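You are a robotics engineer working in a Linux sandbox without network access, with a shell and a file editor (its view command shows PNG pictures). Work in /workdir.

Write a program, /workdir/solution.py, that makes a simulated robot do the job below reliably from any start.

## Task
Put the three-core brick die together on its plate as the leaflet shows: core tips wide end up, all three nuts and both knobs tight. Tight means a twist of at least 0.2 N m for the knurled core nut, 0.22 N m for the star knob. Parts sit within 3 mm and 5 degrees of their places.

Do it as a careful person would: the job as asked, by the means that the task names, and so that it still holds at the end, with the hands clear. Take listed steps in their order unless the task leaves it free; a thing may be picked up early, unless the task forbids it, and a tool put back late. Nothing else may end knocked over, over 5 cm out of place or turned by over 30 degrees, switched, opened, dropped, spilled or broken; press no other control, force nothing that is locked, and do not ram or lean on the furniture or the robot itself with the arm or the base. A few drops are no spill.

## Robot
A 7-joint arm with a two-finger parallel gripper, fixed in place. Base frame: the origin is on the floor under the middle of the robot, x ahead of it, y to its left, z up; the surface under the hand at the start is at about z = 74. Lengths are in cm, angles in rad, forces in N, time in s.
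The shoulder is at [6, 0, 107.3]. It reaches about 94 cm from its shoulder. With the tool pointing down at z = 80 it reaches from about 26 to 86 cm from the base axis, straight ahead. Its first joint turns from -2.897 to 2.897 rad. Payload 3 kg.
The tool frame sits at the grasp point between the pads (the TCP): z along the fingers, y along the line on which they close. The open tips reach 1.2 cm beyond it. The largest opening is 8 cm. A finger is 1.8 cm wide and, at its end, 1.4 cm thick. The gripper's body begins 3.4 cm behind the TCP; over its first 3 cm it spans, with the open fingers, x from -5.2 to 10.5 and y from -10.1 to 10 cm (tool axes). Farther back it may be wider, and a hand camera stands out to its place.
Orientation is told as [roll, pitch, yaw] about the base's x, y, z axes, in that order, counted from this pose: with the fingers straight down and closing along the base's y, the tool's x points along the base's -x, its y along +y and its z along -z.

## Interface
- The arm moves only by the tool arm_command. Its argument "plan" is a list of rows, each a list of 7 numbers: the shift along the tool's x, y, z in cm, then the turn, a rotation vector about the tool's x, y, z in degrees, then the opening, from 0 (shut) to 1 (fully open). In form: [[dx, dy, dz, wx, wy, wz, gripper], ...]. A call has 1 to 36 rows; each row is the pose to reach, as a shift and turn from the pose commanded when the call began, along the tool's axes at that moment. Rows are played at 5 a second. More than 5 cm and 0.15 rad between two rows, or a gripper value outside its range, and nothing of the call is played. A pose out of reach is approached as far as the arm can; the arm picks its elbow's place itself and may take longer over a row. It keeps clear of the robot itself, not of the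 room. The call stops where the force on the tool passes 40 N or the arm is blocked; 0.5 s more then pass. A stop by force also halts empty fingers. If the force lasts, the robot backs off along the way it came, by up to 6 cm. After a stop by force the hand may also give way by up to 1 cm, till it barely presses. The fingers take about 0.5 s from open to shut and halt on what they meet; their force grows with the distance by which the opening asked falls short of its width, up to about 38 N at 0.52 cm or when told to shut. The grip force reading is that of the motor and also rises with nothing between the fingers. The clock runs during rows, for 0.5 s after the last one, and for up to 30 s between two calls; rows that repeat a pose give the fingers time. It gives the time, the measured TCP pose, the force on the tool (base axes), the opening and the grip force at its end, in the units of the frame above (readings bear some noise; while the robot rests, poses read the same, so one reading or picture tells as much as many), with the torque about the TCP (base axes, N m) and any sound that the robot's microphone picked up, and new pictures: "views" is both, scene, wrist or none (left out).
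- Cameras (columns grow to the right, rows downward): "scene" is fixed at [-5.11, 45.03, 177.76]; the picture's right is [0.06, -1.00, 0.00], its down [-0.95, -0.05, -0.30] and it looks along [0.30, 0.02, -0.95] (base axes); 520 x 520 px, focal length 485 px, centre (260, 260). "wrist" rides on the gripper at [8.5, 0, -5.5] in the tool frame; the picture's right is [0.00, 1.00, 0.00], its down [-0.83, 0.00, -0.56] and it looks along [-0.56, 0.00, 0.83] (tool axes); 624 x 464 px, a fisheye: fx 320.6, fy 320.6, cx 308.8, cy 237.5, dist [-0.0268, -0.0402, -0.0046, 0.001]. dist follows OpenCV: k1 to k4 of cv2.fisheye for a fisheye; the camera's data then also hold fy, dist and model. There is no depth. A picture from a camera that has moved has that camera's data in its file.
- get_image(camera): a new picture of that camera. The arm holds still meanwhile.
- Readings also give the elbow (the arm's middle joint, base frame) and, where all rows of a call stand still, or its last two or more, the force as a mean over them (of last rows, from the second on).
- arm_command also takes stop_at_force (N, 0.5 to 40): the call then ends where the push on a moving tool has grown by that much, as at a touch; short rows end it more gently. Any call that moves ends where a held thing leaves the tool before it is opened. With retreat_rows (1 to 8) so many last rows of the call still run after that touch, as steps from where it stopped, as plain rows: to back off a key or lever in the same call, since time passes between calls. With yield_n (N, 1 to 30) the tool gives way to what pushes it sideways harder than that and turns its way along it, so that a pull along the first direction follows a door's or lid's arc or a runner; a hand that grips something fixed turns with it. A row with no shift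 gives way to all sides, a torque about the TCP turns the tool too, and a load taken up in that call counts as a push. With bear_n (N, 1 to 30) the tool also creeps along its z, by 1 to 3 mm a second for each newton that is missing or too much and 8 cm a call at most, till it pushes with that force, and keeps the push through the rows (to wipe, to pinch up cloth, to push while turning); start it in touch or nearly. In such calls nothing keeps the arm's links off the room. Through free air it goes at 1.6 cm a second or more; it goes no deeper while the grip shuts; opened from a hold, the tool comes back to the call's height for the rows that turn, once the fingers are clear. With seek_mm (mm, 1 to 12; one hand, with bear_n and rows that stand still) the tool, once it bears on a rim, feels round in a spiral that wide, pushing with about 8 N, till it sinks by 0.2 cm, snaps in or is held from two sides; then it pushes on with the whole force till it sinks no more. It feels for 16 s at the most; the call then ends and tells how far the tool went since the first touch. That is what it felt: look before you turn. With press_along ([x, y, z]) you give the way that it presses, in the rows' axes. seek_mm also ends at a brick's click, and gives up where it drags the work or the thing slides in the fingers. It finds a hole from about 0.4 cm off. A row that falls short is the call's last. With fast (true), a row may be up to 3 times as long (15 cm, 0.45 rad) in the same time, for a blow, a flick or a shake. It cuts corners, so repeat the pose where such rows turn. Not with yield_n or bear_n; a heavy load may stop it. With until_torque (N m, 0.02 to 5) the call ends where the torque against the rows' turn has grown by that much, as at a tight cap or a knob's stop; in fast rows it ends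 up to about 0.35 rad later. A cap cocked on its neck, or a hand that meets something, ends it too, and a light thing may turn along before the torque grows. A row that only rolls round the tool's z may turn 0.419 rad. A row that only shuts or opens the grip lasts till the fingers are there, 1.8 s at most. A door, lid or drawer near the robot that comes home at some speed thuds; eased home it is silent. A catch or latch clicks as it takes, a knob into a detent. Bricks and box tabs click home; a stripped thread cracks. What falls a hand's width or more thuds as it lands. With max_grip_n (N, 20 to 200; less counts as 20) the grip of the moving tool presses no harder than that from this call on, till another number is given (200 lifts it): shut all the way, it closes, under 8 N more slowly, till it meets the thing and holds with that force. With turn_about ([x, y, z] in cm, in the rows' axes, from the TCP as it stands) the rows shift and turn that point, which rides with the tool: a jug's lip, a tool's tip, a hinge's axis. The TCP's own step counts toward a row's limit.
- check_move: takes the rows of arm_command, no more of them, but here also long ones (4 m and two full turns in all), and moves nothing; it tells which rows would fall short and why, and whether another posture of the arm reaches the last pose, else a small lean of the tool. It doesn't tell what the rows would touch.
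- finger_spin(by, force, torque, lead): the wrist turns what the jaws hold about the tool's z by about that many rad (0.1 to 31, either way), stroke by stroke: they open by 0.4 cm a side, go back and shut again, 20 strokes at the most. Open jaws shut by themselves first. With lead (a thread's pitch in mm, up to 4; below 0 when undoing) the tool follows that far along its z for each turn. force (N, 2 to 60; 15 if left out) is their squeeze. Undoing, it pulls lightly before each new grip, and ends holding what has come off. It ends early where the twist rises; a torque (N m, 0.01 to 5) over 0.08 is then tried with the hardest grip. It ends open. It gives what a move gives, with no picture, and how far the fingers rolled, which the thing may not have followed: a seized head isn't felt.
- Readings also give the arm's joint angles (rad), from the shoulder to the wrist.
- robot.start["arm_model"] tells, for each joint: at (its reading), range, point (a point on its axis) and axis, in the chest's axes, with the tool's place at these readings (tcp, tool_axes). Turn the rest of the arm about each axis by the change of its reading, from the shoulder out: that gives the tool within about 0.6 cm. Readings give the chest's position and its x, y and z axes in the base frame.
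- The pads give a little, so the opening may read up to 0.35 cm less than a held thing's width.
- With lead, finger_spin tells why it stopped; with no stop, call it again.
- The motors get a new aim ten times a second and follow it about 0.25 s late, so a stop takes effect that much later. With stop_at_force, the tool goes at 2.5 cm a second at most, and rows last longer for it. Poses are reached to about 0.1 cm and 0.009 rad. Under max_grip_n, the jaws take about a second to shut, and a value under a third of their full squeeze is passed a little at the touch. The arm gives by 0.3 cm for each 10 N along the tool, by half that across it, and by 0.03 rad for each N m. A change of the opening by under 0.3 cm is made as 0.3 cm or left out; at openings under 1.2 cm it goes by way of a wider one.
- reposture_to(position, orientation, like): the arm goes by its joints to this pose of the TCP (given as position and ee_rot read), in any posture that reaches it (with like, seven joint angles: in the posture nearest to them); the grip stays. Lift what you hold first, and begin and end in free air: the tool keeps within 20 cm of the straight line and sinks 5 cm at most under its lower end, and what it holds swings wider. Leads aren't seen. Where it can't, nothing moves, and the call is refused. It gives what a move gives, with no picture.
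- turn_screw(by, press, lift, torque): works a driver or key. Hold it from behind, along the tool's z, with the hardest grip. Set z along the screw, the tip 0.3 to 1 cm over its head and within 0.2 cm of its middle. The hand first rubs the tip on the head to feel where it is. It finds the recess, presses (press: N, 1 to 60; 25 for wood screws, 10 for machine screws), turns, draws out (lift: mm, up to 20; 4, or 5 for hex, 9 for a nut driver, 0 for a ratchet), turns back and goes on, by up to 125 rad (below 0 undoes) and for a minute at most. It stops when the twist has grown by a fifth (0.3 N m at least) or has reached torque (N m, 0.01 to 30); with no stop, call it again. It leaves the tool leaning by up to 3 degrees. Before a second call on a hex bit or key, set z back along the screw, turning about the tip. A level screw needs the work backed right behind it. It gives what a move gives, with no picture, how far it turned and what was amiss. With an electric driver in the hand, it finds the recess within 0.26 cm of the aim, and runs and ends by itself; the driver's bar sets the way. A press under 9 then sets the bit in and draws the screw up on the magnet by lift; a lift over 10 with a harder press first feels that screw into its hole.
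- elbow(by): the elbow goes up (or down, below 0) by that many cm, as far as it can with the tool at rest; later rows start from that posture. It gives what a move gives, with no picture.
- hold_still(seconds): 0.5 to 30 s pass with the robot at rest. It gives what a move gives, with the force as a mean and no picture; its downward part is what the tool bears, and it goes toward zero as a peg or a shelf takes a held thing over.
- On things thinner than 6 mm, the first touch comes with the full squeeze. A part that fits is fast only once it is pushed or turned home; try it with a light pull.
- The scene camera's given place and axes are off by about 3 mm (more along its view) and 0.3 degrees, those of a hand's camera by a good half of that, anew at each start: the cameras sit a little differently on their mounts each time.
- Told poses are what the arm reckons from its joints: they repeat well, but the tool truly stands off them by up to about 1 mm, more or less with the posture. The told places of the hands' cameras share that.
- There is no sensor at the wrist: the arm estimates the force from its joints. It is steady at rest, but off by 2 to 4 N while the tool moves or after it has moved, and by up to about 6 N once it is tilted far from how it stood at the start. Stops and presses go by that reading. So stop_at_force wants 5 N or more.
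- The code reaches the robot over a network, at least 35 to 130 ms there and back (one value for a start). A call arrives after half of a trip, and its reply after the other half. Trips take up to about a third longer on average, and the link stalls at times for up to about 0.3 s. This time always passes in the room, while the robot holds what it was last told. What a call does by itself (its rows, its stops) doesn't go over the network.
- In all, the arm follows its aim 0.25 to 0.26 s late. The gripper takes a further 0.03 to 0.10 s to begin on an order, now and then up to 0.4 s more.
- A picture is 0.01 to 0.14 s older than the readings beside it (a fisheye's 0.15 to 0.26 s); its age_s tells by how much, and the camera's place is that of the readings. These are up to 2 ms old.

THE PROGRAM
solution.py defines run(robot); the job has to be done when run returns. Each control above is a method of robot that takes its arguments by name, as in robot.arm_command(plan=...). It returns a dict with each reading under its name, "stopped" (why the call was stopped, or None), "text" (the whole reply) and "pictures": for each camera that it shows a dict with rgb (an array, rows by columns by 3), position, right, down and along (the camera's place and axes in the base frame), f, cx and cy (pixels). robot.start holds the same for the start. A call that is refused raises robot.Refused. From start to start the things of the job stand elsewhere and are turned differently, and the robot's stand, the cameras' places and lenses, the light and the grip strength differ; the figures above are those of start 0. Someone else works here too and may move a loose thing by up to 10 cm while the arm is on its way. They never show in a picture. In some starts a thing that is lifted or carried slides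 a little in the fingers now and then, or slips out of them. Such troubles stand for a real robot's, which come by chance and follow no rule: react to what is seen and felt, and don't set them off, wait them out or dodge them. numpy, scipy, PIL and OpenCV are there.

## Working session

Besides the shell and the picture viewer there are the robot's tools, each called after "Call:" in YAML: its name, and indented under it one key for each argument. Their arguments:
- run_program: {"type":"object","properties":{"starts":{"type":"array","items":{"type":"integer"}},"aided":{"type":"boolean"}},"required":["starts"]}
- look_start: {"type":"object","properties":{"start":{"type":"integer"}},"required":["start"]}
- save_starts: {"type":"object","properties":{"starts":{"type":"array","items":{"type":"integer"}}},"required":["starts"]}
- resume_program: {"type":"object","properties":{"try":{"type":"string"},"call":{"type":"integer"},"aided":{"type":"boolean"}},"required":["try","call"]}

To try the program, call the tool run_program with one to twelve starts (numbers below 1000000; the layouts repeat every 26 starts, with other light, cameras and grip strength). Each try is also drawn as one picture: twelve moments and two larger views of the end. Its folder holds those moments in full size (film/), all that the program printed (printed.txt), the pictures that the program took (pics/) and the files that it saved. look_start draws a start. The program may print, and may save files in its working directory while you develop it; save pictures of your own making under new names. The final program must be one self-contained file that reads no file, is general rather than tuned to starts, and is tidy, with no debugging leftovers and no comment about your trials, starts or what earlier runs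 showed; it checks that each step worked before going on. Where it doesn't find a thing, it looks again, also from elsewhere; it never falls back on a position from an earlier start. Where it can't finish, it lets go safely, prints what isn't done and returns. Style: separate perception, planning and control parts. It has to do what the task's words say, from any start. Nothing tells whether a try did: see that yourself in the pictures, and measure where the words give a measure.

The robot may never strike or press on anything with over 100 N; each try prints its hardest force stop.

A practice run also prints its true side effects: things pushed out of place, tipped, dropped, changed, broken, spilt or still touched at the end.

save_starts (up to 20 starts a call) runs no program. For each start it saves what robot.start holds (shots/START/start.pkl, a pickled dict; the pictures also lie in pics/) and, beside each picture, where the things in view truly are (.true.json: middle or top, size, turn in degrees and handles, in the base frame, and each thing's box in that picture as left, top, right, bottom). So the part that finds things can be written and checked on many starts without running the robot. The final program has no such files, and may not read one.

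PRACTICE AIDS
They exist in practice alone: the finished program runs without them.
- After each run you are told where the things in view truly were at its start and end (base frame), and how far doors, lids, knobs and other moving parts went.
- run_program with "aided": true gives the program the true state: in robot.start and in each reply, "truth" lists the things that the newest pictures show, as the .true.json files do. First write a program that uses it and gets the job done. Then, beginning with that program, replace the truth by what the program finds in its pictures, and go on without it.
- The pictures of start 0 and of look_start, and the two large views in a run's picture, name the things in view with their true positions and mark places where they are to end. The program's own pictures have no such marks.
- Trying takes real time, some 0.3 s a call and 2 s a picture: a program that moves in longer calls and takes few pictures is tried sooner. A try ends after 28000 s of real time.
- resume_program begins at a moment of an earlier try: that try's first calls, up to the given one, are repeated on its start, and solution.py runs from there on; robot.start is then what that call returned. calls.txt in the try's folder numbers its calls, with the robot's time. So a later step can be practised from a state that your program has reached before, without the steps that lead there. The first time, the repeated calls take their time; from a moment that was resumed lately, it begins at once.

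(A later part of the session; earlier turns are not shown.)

```bash
cd /workdir; cat src/60_job.py
```

```text
# =============================================================================
# Control: the job
# =============================================================================

SURVEY_Z = 105.0
SURVEY_SPOTS = ((-26, -9), (26, -9), (0, -9), (30, 8), (-30, 8), (-28, -20), (28, -20), (0, 8), (46, -6), (-46, -6))
SURVEY_YAWS = (0.0, 1.6, -1.2)
HOME_GAP, THREAD_GAP = 0.16, 0.1
TRIES, TRIES_PER_STEP = 8, 16


class Job:
    """Finds the parts and mounts them one by one, checking each before the next."""

    def __init__(self, robot):
        self.robot = robot
        self.arm = Arm(robot)
        self.bench = None
        self.held = None
        self.in_hand = None

    # Getting about and looking round

    def try_to_travel(self, goal):
        """Takes the hand, and what it holds, to a pose over whatever stands in the way; tells if it got there."""
        arm, bench, goal = self.arm, self.bench, not_too_near(goal)
        if arm.wound:
            arm.unwind()
        body, step = hand_points(max(arm.opening, arm.width)), 3.0
        if self.held:
            body, step = np.vstack([body, apply(self.in_hand, part_points(self.held))]), 1.2
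        if bench:
            relief = Relief(bench.models(), 1.5, TABLE_Z + bench.tallest_loose() - 0.6)
        else:
            relief = Relief([], 0, SURVEY_Z - 3)
        unhindered = arm.move(plan_route(arm.aim, arm.wrist_turn, goal, body, relief, step), 1.3 * step)
        arrived = unhindered and (arm.miss(goal) < 0.3 or arm.move([goal], step) and arm.miss(goal) < 0.4)
        if not arrived: note('      short', goal[:3, 3], hand_angles(goal), '%.2f' % arm.miss(goal), arm.joints, [l for l in arm.reply['text'].split('\n') if 'reach' in l])  #dev
        if bench and not arrived:
            bench.failures.append(goal)
        return arrived

    def travel(self, goal):
        if not self.try_to_travel(goal):
            raise Setback("the arm did not get to its goal")

    def look_from(self, place, yaw, lean=0.0):
        """A view from near a place; from wherever the arm has got to, if it falls short."""
        self.try_to_travel(hand_pose(within_reach(place, 72), yaw, lean))
        return self.arm.look()

    def find_plate(self, guesses):
        """Looks for the plate at each guess, and then to both sides of the last."""
        sides = [SHOULDER + 55 * heading(bearing(guesses[-1]) + side) for side in (0.5, -0.5, 1, -1)]
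        for guess in guesses + sides:
            away = bearing(guess)
            view = self.look_from(np.r_[(guess - 6 * heading(away))[:2], SURVEY_Z], away, 0.25)
            for plate in detect(view, [PLATE], guess, 25):
                note('plate', plate.score, plate.place)  #dev
                behind = plate.pose[:3, 1] @ heading(bearing(plate.place)) > 0
                return Thing(PLATE, plate.footing @ flat_pose(0, 0, 0, 0 if behind else math.pi))
        raise Stuck("the plate was not found")

    def find_leaflet(self, plate):
        """Looks for the leaflet, which the hand has to keep clear of, from over the plate and beside it."""
        away = yaw_of(plate.pose) + math.pi / 2
        for x, y, swing in ((0, 3, 0), (-12, 0, -0.4), (12, 0, 0.4), (0, -6, 0)):
            view = self.look_from(apply(plate.pose, (x, y, SURVEY_Z - TABLE_Z)), away + swing, 0.2)
            leaflet = detect_leaflet(view, plate)
            if leaflet:
                return leaflet
        raise Stuck("the leaflet was not found")

    def survey(self):
        """Finds the plate and the leaflet, calibrates the wrist camera, and finds the parts."""
        scene = View(self.robot.start["pictures"]["scene"])
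        middle = scene.on_level(scene.centre, TABLE_Z)
        plate = self.find_plate([thing.place for thing in detect(scene, [PLATE], middle, 35)] + [middle])
        self.bench = Bench(plate, self.find_leaflet(plate))
        yaws = yaw_of(plate.pose) + math.pi / 2 + np.array([-1.3, -0.4, 0.6, 1.6])
        views = [self.look_from(plate.place + 3 * heading(yaw) + (0, 0, 16), yaw) for yaw in yaws]
        self.arm.mount_error, plate.pose = calibrate_mount(views, PLATE.shape, plate.pose)
        note('leaflet', tw(inverse(plate.pose) @ self.bench.leaflet.pose), 'mount', self.arm.mount_error, 'plate', repr(to_twist(plate.pose).round(4).tolist()).replace(',', ''))  #dev
        self.search(SURVEY_SPOTS, 0.0, lambda: all(self.bench.sure_of(k) >= self.bench.wanted(k) for k in PARTS))

    def search(self, spots, yaw, done):
        """Looks over the table from above one spot after another, until done."""
        bench = self.bench
        yaw += yaw_of(bench.plate.pose) + math.pi / 2
        for spot in spots:
            if done():
                return
            above = apply(bench.plate.pose, (*spot, 26))
            bench.update(self.look_from(above, yaw, 0.2), above + 5 * heading(yaw), 27)
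            note('  survey', spot, [len(bench.of_kind(k)) for k in PARTS])  #dev

    def search_for(self, kind, round_number):
        """Looks for a missing part, which may have fallen over, from the nearest spots first."""
        bench = self.bench
        here = apply(inverse(bench.plate.pose), self.arm.tool[:3, 3])
        if round_number:
            bench.fallen.add(kind)
        spots = [tuple(here[:2])] + sorted(SURVEY_SPOTS, key=lambda spot: distance(spot, here))
        self.search(spots, SURVEY_YAWS[round_number % len(SURVEY_YAWS)], lambda: bench.sure_of(kind))

    def fit_plate(self, view, seat):
        """The plate as this view shows it, most true to the seat; follows it if it has been moved."""
        bench = self.bench
        shape, frame = bench.assembly(), bench.plate.pose @ seat.pose
        freedom = np.array([0.15, 0.15, 0.08, 0.002, 0.002, 0.004])
        fit = fit_pose([view], shape, bench.plate.pose, freedom, (), (5, 3, 2, 2), frame)
        note('      plate %.2f' % fit.support, fit.count, tw(inverse(frame) @ fit.pose @ seat.pose))  #dev
        if fit.support > 0.45:
            return fit.pose
        wide = fit_pose([view], shape, bench.plate.pose, freedom * (5, 5, 1, 1, 1, 8), (), (20, 12, 8, 5, 3, 2), frame)
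        if wide.support > max(0.5, fit.support + 0.15):
            bench.plate = Thing(PLATE, wide.pose)
            return wide.pose
        if fit.support > 0.3:
            return fit.pose
        bench.plate = self.find_plate([bench.plate.place])
        raise Setback("the plate is not where it was")

    # Taking a part and putting it down

    def choose(self, kind):
        """The best grip or push for a part of this kind; looks for one if none is known."""
        bench = self.bench
        for round_number in range(len(SURVEY_YAWS) + 1):
            self.search_for(kind, round_number)
            plan = plan_handling(bench, bench.candidates(), self.arm.yaw)
            if plan and bench.failures_like(plan.tool) <= round_number:
                return plan
            for thing in bench.of_kind(kind):
                thing.score = min(thing.score, SURE_SCORE)
        raise Stuck(f"no {kind.name} was found that can be gripped")

    def approach(self, kind):
        """Goes to look at a loose part from close by; gives the grip or push for it, and the view."""
        arm, bench, confirmed = self.arm, self.bench, None
        for _ in range(TRIES):
            plan = self.choose(kind)
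            note('  ', type(plan).__name__, plan.thing.place, 'rest', kind.rests.index(plan.thing.rest), 'r %.0f' % distance(plan.thing.place, SHOULDER), 'turn %.2f' % wrist_turn(plan.tool), hand_angles(plan.tool)[1:], 'open', plan.opening, 'regrips', getattr(plan, 'regrips', 0), 'cost %.1f' % getattr(plan, 'cost', 0))  #dev
            seen_before = plan.thing is confirmed
            arm.opening = plan.opening
            self.travel(raised(plan.tool, LOOK_HEIGHT))
            view = arm.look()
            bench.update(view, plan.thing.place, 13)
            confirmed = bench.nearest(kind, plan.thing.place, 1.5)
            note('      seen', confirmed and (round(float(confirmed.score), 2), kind.rests.index(confirmed.rest), confirmed.place - plan.thing.place))  #dev
            if confirmed is None or confirmed.score < DOUBTFUL_SCORE and not seen_before:
                bench.failures.append(plan.tool)
                bench.misses += 1
                continue
            plan = plan_handling(bench, [confirmed], arm.yaw)
            if plan and arm.miss(raised(plan.tool, LOOK_HEIGHT)) < 5:
                return plan, view
            if plan and seen_before:
                self.travel(raised(plan.tool, LOOK_HEIGHT))
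                return plan, view
        raise Setback(f"the {kind.name} was not where it had been seen")

    def lower_fingers(self, plan):
        arm = self.arm
        arm.opening = plan.opening
        arm.move([raised(plan.tool, 5)] * 2, 1.5)
        if not arm.move([plan.tool], 0.5, stop_at_force=12) or arm.miss(plan.tool) > 0.5:
            raise Setback(f"the fingers did not get down to the {plan.thing.kind.name}")

    def push(self, push):
        arm = self.arm
        self.lower_fingers(push)
        arm.move([push.end], 0.3, stop_at_force=20)
        push.thing.pose = shifted(push.outcome, (arm.tool - push.end)[:3, 3] * (1, 1, 0))
        arm.move([shifted(arm.aim, -0.4 * heading(azimuth((push.end - push.tool)[:3, 3])))], 0.5)
        arm.rise(LOOK_HEIGHT)

    def take(self, grip, view):
        arm, bench, thing = self.arm, self.bench, grip.thing
        kind = thing.kind
        self.lower_fingers(grip)
        bench.loose.remove(thing)
        close, others = arm.look(), bench.models()
        freedom = np.array([0.3, 0.3, 0.1, 0, 0, 0.03 * bool(thing.rest.period)])
        fit = fit_pose([view, close], kind.shape, thing.pose, freedom, others, (4, 3, 2, 2), thing.footing)
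        still = fit_pose([close], kind.shape, fit.pose, freedom / 10, others, (2,), thing.footing)
        if still.support < 0.5:
            fit = still = fit_pose([close], kind.shape, fit.pose, freedom / 4, others, (8, 5, 3, 2), thing.footing)
        note('      at part %.2f %.2f' % (fit.support, still.support), tw(inverse(thing.pose) @ fit.pose))  #dev
        if still.support < 0.3:
            raise Setback(f"the {kind.name} is not between the fingers")
        arm.shut()
        note('      width', arm.width, grip.width)  #dev
        narrowest = min(grip.width, *kind.size) if grip.regrips else grip.width
        if not narrowest - 0.45 < arm.width < grip.width + 0.3:
            arm.open(grip.opening)
            raise Setback(f"the fingers did not shut on the {kind.name}")
        self.held, self.in_hand = kind, settle_in_jaws(kind, inverse(close.tool) @ fit.pose)

    def let_go(self):
        self.held = None
        self.arm.open(self.arm.width + 1.4)

    def look_at_held(self):
        """Finds how the part sits in the jaws; gives the view, and whether the part was made out."""
        view = self.arm.look()
        fit = fit_in_hand(view, self.held, self.in_hand)
        self.in_hand = inverse(view.tool) @ fit.pose
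        view.hand.append((self.held.shape, fit.pose))
        return view, fit.support > 0.3

    def put_aside(self):
        """Sets the held part down on a free place within easy reach, as upright as the hand can."""
        arm, bench, kind, hover = self.arm, self.bench, self.held, None
        for _ in range(4):
            plan = plan_putting_down(bench, kind, self.in_hand, arm.tool)
            if plan is None:
                raise Stuck(f"there is no free place for the {kind.name}")
            put, thing = plan
            note('   aside', thing.place, 'rest', kind.rests.index(thing.rest), 'turn %.2f' % wrist_turn(put), hand_angles(put)[1:], plan_landing(kind, self.in_hand))  #dev
            arrived, hover = hover is not None and arm.miss(raised(put, 3)) < 3, raised(put, 3)
            if arrived:
                break
            if not self.try_to_travel(hover):
                raise Askew(f"the {kind.name} could not be taken to a free place")
            bench.update(self.look_at_held()[0], thing.place, 12)
        arm.move([raised(put, 1.5)] * 2, 0.5)
        arm.move([raised(put, -0.1)], 0.3, stop_at_force=10)
        note('      put %.2f' % (arm.tool - put)[2, 3])  #dev
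        self.let_go()
        bench.loose.append(thing)
        if thing.rest is not kind.upright:
            bench.fallen.add(kind)
        arm.rise(LOOK_HEIGHT)

    def fetch(self, kind):
        """Gets a part of this kind into a grip for mounting, by way of better places if need be."""
        bench = self.bench
        for _ in range(TRIES):
            plan, view = self.approach(kind)
            bench.failures.append(plan.tool)
            if isinstance(plan, Push):
                bench.misses = 0
                self.push(plan)
                continue
            bench.misses += 1
            self.take(plan, view)
            bench.failures.pop()
            bench.misses = 0
            dev_hook(self, plan)  #dev
            if not plan.regrips:
                return
            if kind is CLAMP:
                self.arm.rise(LOOK_HEIGHT)
                self.look_at_held()
            self.put_aside()
        raise Setback(f"the {kind.name} could not be gripped upright")

    # Mounting

    def offset(self, home):
        """Where the held part is, counted from the pose home."""
        return (inverse(home) @ self.arm.tool @ self.in_hand)[:3, 3]

    def aim_at(self, seat):
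        """Looks at the held part and the plate; gives the plate's pose and the part's on its seat."""
        view, made_out = self.look_at_held()
        pitch = math.acos(min(1.0, -self.in_hand[2, 2]))
        if not made_out or pitch > (0.05 if seat.thread else 0.1):
            raise Askew(f"the {seat.kind.name} sits askew in the fingers")
        plate = self.fit_plate(view, seat)
        return plate, turned_like(plate @ seat.pose, seat.kind, view.tool @ self.in_hand)

    def press_home(self, seat, plate, home):
        """Lowers the held part over its guides, feeling for them where it is held up."""
        arm, poses = self.arm, way_in(seat, plate, home, self.in_hand)
        arm.move([poses[0]] * 2, 0.5)
        arm.move(poses[1:], 0.3, stop_at_force=14)
        gaps = [math.inf, self.offset(home)[2] - seat.thread]
        note('      down %.2f' % gaps[-1], arm.reply['ft_force'], self.offset(home))  #dev
        while (THREAD_GAP if seat.thread else HOME_GAP) < gaps[-1] < gaps[-2] - 0.1:
            arm.feel_in()
            gaps.append(self.offset(home)[2] - seat.thread)
            note('      felt %.2f' % gaps[-1], arm.reply['ft_force'], self.offset(home))  #dev
        return gaps[-1] <= HOME_GAP

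    def insert(self, seat):
        """Brings the held part down on its seat, or on to its thread; gives the seat's pose."""
        arm, bench = self.arm, self.bench
        for tries_left in (3, 2, 1, 0):
            offset = self.offset(bench.plate.pose @ seat.pose)
            if math.hypot(*offset[:2]) < 0.8 and offset[2] < seat.guide + 0.3:
                _, home = self.aim_at(seat)
                if self.offset(home)[2] - seat.thread <= HOME_GAP and math.hypot(*self.offset(home)[:2]) < 0.3:
                    return home
                arm.move([raised(arm.aim, seat.guide + HEADROOM - offset[2])], 0.5)
            if tries_left:
                home = bench.plate.pose @ plan_mounting(bench, seat, self.in_hand, arm.yaw)
                self.travel(raised(way_in(seat, bench.plate.pose, home, self.in_hand)[0], HEADROOM - 0.4))
                plate, home = self.aim_at(seat)
                if self.press_home(seat, plate, home):
                    return home
        raise Askew(f"the {seat.kind.name} did not go on to its seat")

    def tighten(self, kind, home):
        """Screws the part down until it has twice been felt to resist or is long since home, and pulls it tight."""
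        arm = self.arm
        for _ in range(5):
            stopped = arm.screw()
            if arm.width < 0.8 * kind.size[0]:
                raise Slipped("the part is no longer between the fingers")
            self.held = None
            place = apply(home, (0, 0, kind.grip_z + 0.35))
            turning_back = [hand_pose(place, bearing(place) + share * arm.wrist_turn) for share in (0.5, 0, 0)]
            arm.move(turning_back, 0.5, stop_at_force=12)
            if (stopped or arm.twist(SEATED_TORQUE)) and (arm.twist(FULL_TORQUE) or arm.twist(SEATED_TORQUE)):
                break
        else:
            print(f"A {kind.name} was turned with the hardest grip, but its torque could not be felt.")
        arm.pull_tight()

    def find_on_seat(self, seat):
        """The part that is on a seat or its guides, and whether it is down; looks from two sides."""
        arm, bench, kind = self.arm, self.bench, seat.kind
        above = apply(bench.plate.pose @ seat.pose, (0, 0, kind.grip_z + LOOK_HEIGHT))
        yaw, caught = yaw_of(bench.plate.pose) + math.pi / 2, None
        for swing in (None, 0.7, -0.7):
            if swing or distance(arm.tool[:3, 3], above) > 4:
                self.travel(hand_pose(above, yaw + (swing or 0)))
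            view = arm.look()
            plate = self.fit_plate(view, seat)
            fit = fit_on_seat(view, kind, plate @ seat.pose, seat.guide, [(bench.assembly(), plate)])
            off = to_twist(inverse(plate @ seat.pose) @ fit.pose)
            note('      sits %.2f' % fit.support, fit.count, tw(from_twist(off)))  #dev
            if fit.support > 0.5 and np.abs(off[:3]).max() < 0.2:
                return Thing(kind, fit.pose, 1.0), True
            if fit.support > 0.6:
                caught = Thing(kind, fit.pose, 1.0)
        return caught, False

    def look_for_lost(self, seat):
        """Looks for a part that has left the fingers: on the table around, on its seat, and on the die."""
        arm, bench, place = self.arm, self.bench, self.arm.tool[:3, 3]
        note('   slipped at', arm.reply['time'], place, 'plate frame', apply(inverse(bench.plate.pose), place))  #dev
        carried, self.held, part = arm.tool @ self.in_hand, None, None
        bench.fallen.add(seat.kind)
        arm.rise(max(2.0, TABLE_Z + 16 - place[2]))
        arm.open(FULL_OPENING)
        yaw = bearing(place)
        view = self.look_from(np.r_[(place + 3 * heading(yaw))[:2], TABLE_Z + 18], yaw)
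        bench.update(view, place, 20)
        if distance(place, apply(bench.plate.pose, seat.pose[:3, 3])) < 5:
            part, _ = self.find_on_seat(seat)
        if part is None and bench.over_plate(place, 2):
            below = flat_pose(*carried[:2, 3], TABLE_Z, yaw_of(carried))
            part = fit_on_die(view, seat.kind, below, bench.fixtures())
        if part and not bench.is_mounted(part):
            bench.lodge(part)

    def try_to_mount(self, seat, setback):
        """One try at a step, after mending what the last setback left behind."""
        arm, bench, kind = self.arm, self.bench, seat.kind
        if isinstance(setback, Slipped):
            self.look_for_lost(seat)
        elif isinstance(setback, Askew):
            self.put_aside()
        elif setback and not self.held:
            arm.rise(LOOK_HEIGHT)
            bench.update(arm.look(), arm.tool[:3, 3], 13)
        if not self.held:
            self.fetch(kind)
        home = self.insert(seat)
        if seat.thread:
            self.tighten(kind, home)
        else:
            self.let_go()
        arm.rise(LOOK_HEIGHT)
        part, down = self.find_on_seat(seat)
        if part is None:
            raise Slipped("the part is not on its seat")
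        if not down:
            bench.lodge(part)
            raise Setback(f"the {kind.name} is not down on its seat")

    def mount(self, seat):
        last_setback = None
        for _ in range(TRIES_PER_STEP):
            try:
                self.try_to_mount(seat, last_setback)
                return self.bench.fill(seat)
            except Setback as setback:
                print(f"Trying again at the {seat.kind.name}: {setback}.")
                note('SETBACK', setback)  #dev
                last_setback = setback
        raise Stuck(f"the {seat.kind.name} could not be mounted")

    def work(self):
        self.survey()
        dev_skip(self)  #dev
        for seat in list(self.bench.open_seats):
            note(seat.kind.name, seat.pose[:2, 3], 't', self.arm.reply['time'])  #dev
            self.mount(seat)

    def withdraw(self):
        """Sets down whatever is still in the hand, on a free place or else right there, and takes the hand clear."""
        arm = self.arm
        for _ in range(3):
            if self.held and arm.held_width:
                with suppress(Setback, Stuck):
                    self.put_aside()
        with suppress(Setback):
            if arm.held_width:
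                arm.move([raised(arm.aim, TABLE_Z + 1.4 - arm.aim[2, 3])], 0.5, stop_at_force=8)
                self.let_go()
            arm.rise(8)


def run(robot):
    job = Job(robot)
    try:
        job.work()
        print("The die is assembled.")
    except (Stuck, Setback, robot.Refused) as trouble:
        seats = job.bench.open_seats if job.bench else leaflet_steps()
        print(f"Stopped: {trouble}. Not mounted: {', '.join(seat.kind.name for seat in seats)}.")
    finally:
        job.withdraw()
```

```bash
cd /workdir; cat src/40_bench.py; cat src/25_kit.py; for s in 5 7 13 15; do echo == $s; grep -n -E "sits|on die|slipped|SETBACK" runs/044_start$s/log.txt | head -40; done
```

```text
# =============================================================================
# Planning: the leaflet's steps and what stands on the bench
# =============================================================================

NUT_THREAD, KNOB_THREAD = 0.76, 0.8
PAST_POST = np.array([(0.2, STUD_HEIGHT + 0.4), (0.2, POST_HEIGHT - 0.3), (0, DOWEL_HEIGHT + 0.3),
                      (0, DOWEL_HEIGHT - 0.6), (-0.08, 0.2), (-0.08, -0.1)])
PAST_SHORT_LINERS = np.array([(0, CORNER_PIN_HEIGHT + 0.4), (0, CORNER_PIN_HEIGHT - 0.3), (0.14, 3.3),
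                              (0.14, 2.5), (0, 1.9), (0, -0.1)])


@dataclass(eq=False)
class Seat:
    """A part's place on the plate.

    On its way down the part passes guides that reach guide above the seat. It comes
    to a stop thread above the seat, and is screwed home from there. A part that has
    to keep clear of its neighbours goes by the offsets in detour, along the plate
    and up from the seat.
    """
    kind: Kind
    pose: np.ndarray
    guide: float
    thread: float = 0.0
    detour: tuple = ()


def leaflet_steps():
    z = PLATE_HEIGHT - NOTCH_DEPTH
    rod_top, stud_top = z + ROD_TOP, PLATE_HEIGHT + STUD_HEIGHT
    seats = [Seat(BRIDGE, flat_pose(0, 0, z), NOTCH_DEPTH)]
    z += BRIDGE.size[2]
    for kind, thread in ((SLEEVE, 0), (TIP, 0), (NUT, NUT_THREAD)):
        seats += [Seat(kind, flat_pose(x, 0, z), rod_top - z, thread) for x in (-CORE_PITCH, 0, CORE_PITCH)]
        z += kind.size[2]
    z, sides = PLATE_HEIGHT, (-1, 1)
    seats += [Seat(SHORT_LINER, flat_pose(s * LINER_X, t * WALL_Y, z), STUD_HEIGHT, 0, PAST_POST * (s, 1))
              for t in sides for s in sides]
    seats += [Seat(LONG_LINER, flat_pose(s * WALL_X, 0, z, math.pi / 2), CORNER_PIN_HEIGHT, 0,
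                   PAST_SHORT_LINERS * (s, 1)) for s in sides]
    z += LONG_LINER.size[2]
    seats += [Seat(CLAMP, flat_pose(0, t * WALL_Y, z), stud_top - z) for t in sides]
    z += CLAMP.size[2]
    seats += [Seat(KNOB, flat_pose(0, t * WALL_Y, z), stud_top - z, KNOB_THREAD) for t in sides]
    return seats


class Bench:
    """The plate with the seats that are filled, the leaflet, and the loose parts last seen.

    Parts of the kinds in fallen may lie in any of their rests; failures holds the
    tool poses that did not work out in the present step, and misses counts the
    tries at a part since one was last taken or pushed.
    """

    def __init__(self, plate, leaflet):
        self.plate, self.leaflet = plate, leaflet
        self.open_seats, self.filled_seats = leaflet_steps(), []
        self.loose, self.fallen, self.failures, self.misses = [], set(), [], 0
        self.table = apply(plate.pose, PLATE.corners)[:, :2]

    def fill(self, seat):
        self.open_seats.remove(seat)
        self.filled_seats.append(seat)
        self.failures = []

    def lodge(self, part):
        """Takes note of a loose part on the die, in place of whatever else was made of it."""
        part.lodged = True
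        self.loose = [part] + [thing for thing in self.loose
                               if thing.kind is not part.kind or distance(thing.place, part.place) > 2]

    def assembly(self):
        """The plate and all that is mounted on it, as one shape."""
        shape = Shape()
        shape.add_shape(PLATE.shape, np.eye(4))
        for seat in self.filled_seats:
            shape.add_shape(seat.kind.shape, seat.pose)
        return shape

    def fixtures(self):
        return [(self.assembly(), self.plate.pose), self.leaflet.model]

    def models(self, without=None):
        return self.fixtures() + [thing.model for thing in self.loose if thing is not without]

    def wanted(self, kind):
        return sum(seat.kind is kind for seat in self.open_seats)

    def of_kind(self, kind):
        return [thing for thing in self.loose if thing.kind is kind]

    def candidates(self):
        """The loose parts for the next seat; one that is on its guides already rules out all others."""
        seat = self.open_seats[0]
        things, place = self.of_kind(seat.kind), apply(self.plate.pose, seat.pose[:3, 3])
        return [thing for thing in things if distance(thing.place, place) < 0.6] or things

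    def sure_of(self, kind):
        return sum(thing.score > SURE_SCORE for thing in self.of_kind(kind))

    def nearest(self, kind, place, within):
        near = [thing for thing in self.of_kind(kind) if distance(thing.place, place) < within]
        return min(near, key=lambda thing: distance(thing.place, place), default=None)

    def tallest_loose(self):
        """The height that a part may have which has been moved without being seen."""
        return max([seat.kind.size[2] for seat in self.open_seats], default=0)

    def failures_like(self, tool):
        return sum(np.abs(tool - failure)[:2].max() < 0.4 for failure in self.failures)

    def is_mounted(self, thing):
        return any(np.linalg.norm(thing.place - apply(self.plate.pose @ seat.pose, seat.kind.middle)) < 0.8
                   for seat in self.filled_seats if seat.kind is thing.kind)

    def over_plate(self, place, margin=0.0):
        return (np.abs(apply(inverse(self.plate.pose), place)) < np.divide(PLATE.size, 2) + margin)[:2].all()

    def depth_on_table(self, place):
        """How far a place is inside the edge of as much of the table as has been seen."""
        return cv2.pointPolygonTest(self.table, (float(place[0]), float(place[1])), True)

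    def on_open_table(self, thing):
        """Whether a thing is outside the plate and well inside the table's edge."""
        ends = apply(thing.footing, [(side * thing.rest.size[0] / 2, 0, 0) for side in (-1, 1)])
        return min(map(self.depth_on_table, ends)) > (6 if thing.kind.round else 2) and not overlap(thing, self.plate)

    def update(self, view, centre, radius):
        """Replaces what was known about the parts around centre by what the view shows."""
        fixtures = self.fixtures() + [thing.model for thing in self.loose if thing.lodged]
        found = detect(view, list(filter(self.wanted, PARTS)), centre, radius, fixtures, self.loose, self.fallen)
        self.table = cv2.convexHull(np.array([*self.table, *table_outline(view)], np.float32))[:, 0]
        found = [new for new in found if new.score > 0.7 or self.depth_on_table(new.place) > -3]
        unseen = [old for old in self.loose if old.lodged or distance(old.place, centre) > radius - 1
                  or share_seen(view, old, self.models(without=old)) < 0.5]
        found = [new for new in found if new.score > 0.65 and share_seen(view, new, fixtures) > 0.5
                 or not any(overlap(new, old) for old in unseen)]
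        self.loose = found + [old for old in unseen if not any(overlap(new, old) for new in found)]


@dataclass(eq=False)
class Kind:
    """One sort of part: its model, its body's size, and how it is gripped.

    The TCP is at the height grip_z of an upright part and at one of turn_z of a
    fallen one. A reversible part is the same upside down.
    """
    name: str
    shape: Shape
    colour: str
    size: tuple
    period: float = math.pi
    grip_z: float = 0.0
    turn_z: tuple = ()
    reversible: bool = False
    tumbles: tuple = ()

    def __post_init__(self):
        self.round = self.size[0] == self.size[1]
        self.middle = np.array([0, 0, self.size[2] / 2])
        self.corners = np.vstack(self.shape.hulls) if self.round else \
            self.middle + np.array(list(product((-0.5, 0.5), repeat=3))) * self.size
        self.upright = Rest(self, (0, 0, 0), regrips=0, settle=0.45 if self.round else 0.2)
        self.rests = [self.upright] + [Rest(self, *tumble) for tumble in self.tumbles]

    def angles_to_rests(self, ups):
        """The angles between directions of the part's own and the one that is up in each rest."""
        x, y, z = np.atleast_2d(ups).T
        x, y = (0 * x, np.hypot(x, y)) if self.round else (abs(x), abs(y))
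        folded = np.c_[x, y, abs(z) if self.reversible else z]
        return np.arccos((folded @ np.array([rest.up for rest in self.rests]).T).clip(-1, 1))


class Rest:
    """A way to lie on a level surface, reached from upright by a turn.

    A part that is let go within the angle settle of it falls into it, and has to
    be gripped and turned regrips times to get upright again.
    """

    def __init__(self, kind, rotation_vector, regrips, settle):
        rotation = turn(rotation_vector)
        self.kind, self.up, self.regrips, self.settle = kind, rotation[2], regrips, settle
        corners = kind.corners @ rotation.T
        low, high = corners.min(axis=0), corners.max(axis=0)
        self.size = high - low
        self.pose = pose(-np.r_[(low + high)[:2] / 2, low[2]], rotation)
        self.lying = abs(self.up[2]) < 0.9
        self.period = kind.period if not self.lying else math.pi if kind.reversible else 2 * math.pi


ON_SIDE, ON_HEAD, ON_END = (math.pi / 2, 0, 0), (math.pi, 0, 0), (0, -math.pi / 2, 0)
ON_CONE, ON_PROP = (math.atan2(1.0, 0.6), 0, 0), (0.95, 0, 0)
ROD_WIDTH = 0.8

PLATE = Kind("plate", plate_shape(), "grey", (34, 18, PLATE_HEIGHT))
LEAFLET = Kind("leaflet", leaflet_shape(44), "grey", (42, 1, 0), period=2 * math.pi)
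BRIDGE = Kind("core bridge", bar_shape(29, 1.6, 1.2, rods=(-CORE_PITCH, 0, CORE_PITCH)),
              "grey", (29, 1.6, 1.2), grip_z=4.6, turn_z=(4.6, 5.2, 5.7),
              tumbles=[(ON_SIDE, 1, 0.1), (ON_PROP, 1, 0.0)])
SLEEVE = Kind("core sleeve", round_shape([(0, 0.9), (1.8, 0.9)], 0.44),
              "black", (1.8, 1.8, 1.8), period=0, grip_z=2.0, turn_z=(0.4, 0.9, 1.4),
              reversible=True, tumbles=[(ON_SIDE, 1, 0.3)])
TIP = Kind("core tip", round_shape([(0, 1.1), (1.0, 1.7), (2.12, 1.7), (2.2, 1.62)], 0.44),
           "grey", (3.4, 3.4, 2.2), period=0, grip_z=1.9, turn_z=(1.2, 1.6),
           tumbles=[(ON_CONE, 1, 0.2), (ON_SIDE, 1, 0.3), (ON_HEAD, 2, 0.4)])
NUT = Kind("core nut", nut_shape(0.3, 1.3, 1.32), "brass", (2.65, 2.65, 1.3), period=0, grip_z=1.45,
           turn_z=(0.35, 0.8, 1.25), tumbles=[(ON_SIDE, 1, 0.2), (ON_HEAD, 2, 0.4)])
SHORT_LINER = Kind("short liner", bar_shape(11.9, 1.8, 3, [(-DOWEL_SPAN, 0.35), (DOWEL_SPAN, 0.35)]),
                   "grey", (11.9, 1.8, 3), grip_z=2.7, turn_z=(0.8, 1.5, 2.2),
                   reversible=True, tumbles=[(ON_SIDE, 2, 0.2), (ON_END, 1, 0.015)])
LONG_LINER = Kind("long liner", bar_shape(15.6, 1.8, 3, [(-WALL_Y, 0.35), (WALL_Y, 0.35)]),
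                  "grey", (15.6, 1.8, 3), grip_z=2.7, turn_z=(0.8, 1.5, 2.2),
                  reversible=True, tumbles=[(ON_SIDE, 2, 0.2), (ON_END, 1, 0.015)])
CLAMP = Kind("clamp bar", bar_shape(29, 1.8, 1, [(-WALL_X, 0.35), (0, 0.45), (WALL_X, 0.35)]),
             "blue", (29, 1.8, 1), grip_z=1.45, reversible=True, tumbles=[(ON_SIDE, 1, 0.2)])
KNOB = Kind("star knob", nut_shape(0.5, 1.6, 1.67, lobes=6, depth=0.13), "red", (3.4, 3.4, 1.6),
            period=math.pi / 3, grip_z=1.6, turn_z=(0.6, 1.0, 1.5), tumbles=[(ON_SIDE, 1, 0.2), (ON_HEAD, 2, 0.4)])
PARTS = (BRIDGE, SLEEVE, TIP, NUT, SHORT_LINER, LONG_LINER, CLAMP, KNOB)


== 5
27:      sits 0.69 244 [3 1 -3 2 1 -0]
53:      sits 0.99 101 [2 2 -1 -0 1 -1]
67:      sits 1.00 106 [-6 2 3 -0 0 -1]
80:      sits 1.00 101 [2 3 -4 -0 1 -2]
105:      sits 1.00 99 [-9 6 -2 -1 -1 -0]
118:      sits 0.94 77 [-3 -2 -5 0 -1 1]
131:      sits 0.94 73 [-2 -2 -5 0 -1 0]
142:SETBACK dropped for the test
143:   slipped at 405.0 [21.62 41.32 78.27] plate frame [ -3.94 -19.15   4.27]
166:SETBACK dropped for the test
167:   slipped at 497.7 [32.96 47.14 83.9 ] plate frame [-0.04 -7.02  9.9 ]
171:      sits 0.76 144 [2 -8 -71 -0 -1 0]
174:      sits 0.32 175 [0 -4 12 0 -1 1]
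177:      sits 0.31 178 [-2 -6 18 0 0 0]
191:      sits 0.37 121 [-0 3 -5 -0 0 -0]
194:      sits 0.33 223 [1 -4 11 0 -0 0]
197:      sits 0.29 230 [-1 -16 41 0 0 -1]
198:SETBACK the part is not on its seat
199:   slipped at 551.2 [33.07 47.17 87.62] plate frame [ 0.01 -6.92 13.62]
203:      sits 0.74 143 [3 -7 -71 -1 -0 -1]
206:      sits 0.34 175 [0 -4 10 0 0 0]
209:      sits 0.30 167 [-0 -3 11 0 1 -1]
223:      sits 0.59 107 [-4 -2 -54 -0 52 -1]
226:      sits 0.31 226 [-2 -8 20 -0 1 0]
229:      sits 0.31 227 [-1 -9 25 0 -0 -1]
230:SETBACK the part is not on its seat
231:   slipped at 604.4 [33.03 47.17 87.62] plate frame [-0.01 -6.95 13.62]
235:      sits 0.77 145 [2 -8 -70 -1 -1 -0]
238:      sits 0.34 175 [1 -5 11 -0 -0 0]
241:      sits 0.32 177 [-2 -7 20 0 1 -1]
255:      sits 0.58 109 [-4 -0 -53 -0 52 -1]
258:      sits 0.30 226 [-2 -9 21 0 1 1]
261:      sits 0.31 228 [1 -8 23 0 -0 -1]
262:SETBACK the part is not on its seat
263:   slipped at 656.4 [33.05 47.2  87.68] plate frame [-0.02 -6.91 13.68]
267:      sits 0.76 143 [3 -7 -72 -1 -0 -1]
270:      sits 0.33 178 [0 -5 12 -0 -0 0]
273:      sits 0.33 180 [-2 -5 16 0 1 -1]
287:      sits 0.79 98 [0 -0 -77 -0 0 -1]
290:      sits 0.34 223 [1 -4 11 -0 -0 0]
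== 7
27:      sits 0.67 248 [-1 -1 -2 2 1 -2]
52:      sits 1.00 105 [3 -2 2 0 0 2]
65:      sits 0.96 101 [-2 -4 0 0 -1 2]
78:      sits 1.00 101 [3 -2 -0 0 -0 1]
91:      sits 0.87 130 [-3 -4 4 1 -1 -1]
104:      sits 0.92 82 [-0 3 -4 -0 -0 2]
117:      sits 0.86 91 [-1 -5 -1 1 -0 -0]
125:SETBACK dropped for the test
126:   slipped at 378.9 [36.49 43.65 83.7 ] plate frame [-0.07 -7.02  9.72]
130:      sits 0.76 143 [1 -8 -73 0 -1 1]
133:      sits 0.29 170 [-1 -6 11 0 -1 1]
136:      sits 0.32 176 [0 -7 15 0 -0 0]
144:SETBACK the part slipped out of the fingers
145:   slipped at 415.5 [36.63 43.56 80.89] plate frame [ 0.09 -6.99  6.91]
150:      sits 0.74 142 [1 -8 -76 -0 -1 1]
153:      sits 0.27 178 [4 -9 23 0 -0 -1]
156:      sits 0.31 175 [1 -5 11 -0 0 -0]
169:      sits 0.38 104 [-1 2 -25 -0 1 1]
172:      sits 0.27 229 [2 -9 20 0 -1 1]
175:      sits 0.32 228 [3 -8 19 -0 -2 1]
176:SETBACK the part is not on its seat
177:   slipped at 472.1 [36.64 43.7  87.65] plate frame [ 0.   -6.88 13.67]
181:      sits 0.75 142 [1 -8 -76 -0 -1 1]
184:      sits 0.32 177 [0 -7 13 0 -1 1]
187:      sits 0.10 125 [-1 -1 1 0 -0 0]
200:      sits 0.38 126 [0 -8 -14 0 -0 1]
203:      sits 0.27 228 [2 -10 22 0 -0 2]
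206:      sits 0.28 228 [0 -11 27 0 -2 1]
207:SETBACK the part is not on its seat
208:   slipped at 525.0 [36.6  43.64 87.62] plate frame [ 0.01 -6.95 13.64]
212:      sits 0.77 141 [1 -7 -76 -0 -1 1]
215:      sits 0.31 177 [0 -7 14 0 -1 1]
218:      sits 0.34 176 [2 -7 15 0 -1 1]
231:      sits 0.43 121 [-0 3 1 -0 0 1]
234:      sits 0.26 230 [2 -12 27 0 -0 1]
237:      sits 0.30 228 [2 -9 20 -0 -1 1]
238:SETBACK the part is not on its seat
239:   slipped at 578.3 [36.61 43.7  87.67] plate frame [-0.02 -6.9  13.69]
243:      sits 0.78 141 [2 -7 -78 -0 -1 1]
246:      sits 0.31 178 [1 -6 12 0 -1 1]
== 13
27:      sits 0.67 252 [2 -4 -1 2 -0 1]
51:      sits 1.00 101 [1 3 -3 -0 1 1]
64:      sits 0.99 106 [-3 3 2 -0 0 1]
77:      sits 1.00 101 [2 5 -2 -1 1 2]
103:      sits 1.00 99 [-3 4 0 -0 -0 2]
117:      sits 0.90 79 [5 2 -2 -0 0 1]
131:      sits 0.90 89 [4 -6 -0 1 -0 -0]
139:SETBACK dropped for the test
140:   slipped at 400.3 [19.98 47.02 81.55] plate frame [ -4.13 -11.34   7.55]
153:SETBACK dropped for the test
154:   slipped at 449.1 [25.78 46.93 83.58] plate frame [ 0.03 -7.3   9.58]
158:      sits 0.84 125 [0 -4 -83 -0 -1 2]
161:      sits 0.29 180 [2 -10 24 0 -2 0]
164:      sits 0.31 177 [1 -6 15 0 -0 1]
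178:      sits 0.34 123 [-0 -5 -7 0 -0 1]
181:      sits 0.30 228 [0 -8 20 0 -2 2]
184:      sits 0.28 230 [-6 -11 28 0 1 1]
185:SETBACK the part is not on its seat
186:   slipped at 501.4 [26.07 47.26 87.6 ] plate frame [ 0.   -6.86 13.6 ]
190:      sits 0.63 169 [3 -9 -62 -0 -2 2]
193:      sits 0.26 168 [4 -4 11 0 -2 2]
196:      sits 0.29 181 [-7 -12 31 0 1 1]
209:SETBACK the part slipped out of the fingers
210:   slipped at 541.5 [26.   47.17 80.54] plate frame [ 0.01 -6.97  6.54]
215:      sits 0.45 210 [-1 -12 -51 0 -1 1]
218:      sits 0.27 180 [2 -7 20 -0 -2 1]
221:      sits 0.26 180 [-7 -11 32 0 1 1]
222:      on die [(0.67, 188, '[87 -133 346 149 21 2]'), (0.64, 185, '[-107 -137 368 149 -17 -1]'), (0.6, 244, '[-102 -178 466 130 -14 -0]')]
238:      sits 0.89 121 [1 -3 1 0 -2 -1]
== 15
33:      sits 0.73 252 [-2 -5 -2 1 -0 -1]
46:      sits 0.99 103 [4 2 1 -0 0 -0]
62:      sits 0.98 108 [4 -6 2 1 2 -0]
75:      sits 1.00 101 [6 3 -1 -0 1 1]
98:      sits 1.00 99 [-4 -2 -3 0 -0 -1]
126:      sits 0.88 75 [-1 -1 -1 0 -1 3]
140:      sits 0.91 85 [2 -4 -6 0 -0 -0]
149:SETBACK dropped for the test
150:   slipped at 463.4 [32.67 39.93 83.69] plate frame [-0.08 -7.3   9.7 ]
154:      sits 0.79 138 [-0 -7 -76 -0 1 -1]
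157:      sits 0.30 181 [6 -9 22 0 0 -1]
160:      sits 0.30 180 [-3 -10 21 0 2 -0]
169:SETBACK the part slipped out of the fingers
170:   slipped at 503.5 [33.05 40.08 81.29] plate frame [ 0.08 -6.92  7.3 ]
175:      sits 0.80 137 [-2 -6 -78 -1 1 -1]
178:      sits 0.29 179 [4 -10 24 0 0 -1]
181:      sits 0.30 178 [-2 -6 13 0 0 0]
194:SETBACK the part slipped out of the fingers
195:   slipped at 548.9 [32.99 40.   81.52] plate frame [ 0.09 -7.02  7.53]
200:      sits 0.76 139 [-1 -7 -76 -1 1 -0]
203:      sits 0.30 180 [5 -9 25 0 0 -1]
206:      sits 0.31 180 [-3 -9 19 0 1 0]
220:      sits 0.62 101 [-0 -2 -48 0 0 -2]
223:      sits 0.27 229 [2 -12 31 0 1 -1]
226:      sits 0.14 153 [5 5 -16 -0 -2 -0]
227:SETBACK the clamp bar is not down on its seat
241:      sits 0.58 104 [-0 -2 -39 0 -0 -2]
244:      sits 0.26 229 [5 -13 34 0 0 -1]
247:      sits 0.28 230 [-1 -12 28 0 0 -0]
248:SETBACK the part is not on its seat
249:   slipped at 642.0 [33.06 40.17 87.65] plate frame [ 0.02 -6.85 13.66]
253:      sits 0.81 132 [-0 -5 -81 -1 1 -1]
256:      sits 0.29 180 [5 -11 27 0 -0 -1]
259:      sits 0.30 179 [-4 -10 23 -0 1 -0]
272:      sits 0.65 100 [-0 -2 -53 0 -0 -2]
275:      sits 0.26 229 [1 -11 28 0 1 -0]
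278:      sits 0.28 230 [-4 -13 31 0 0 0]
279:SETBACK the clamp bar is not down on its seat
293:      sits 0.71 100 [0 -1 -67 0 -0 -2]
296:      sits 0.13 165 [-3 2 -4 -0 2 -0]
```

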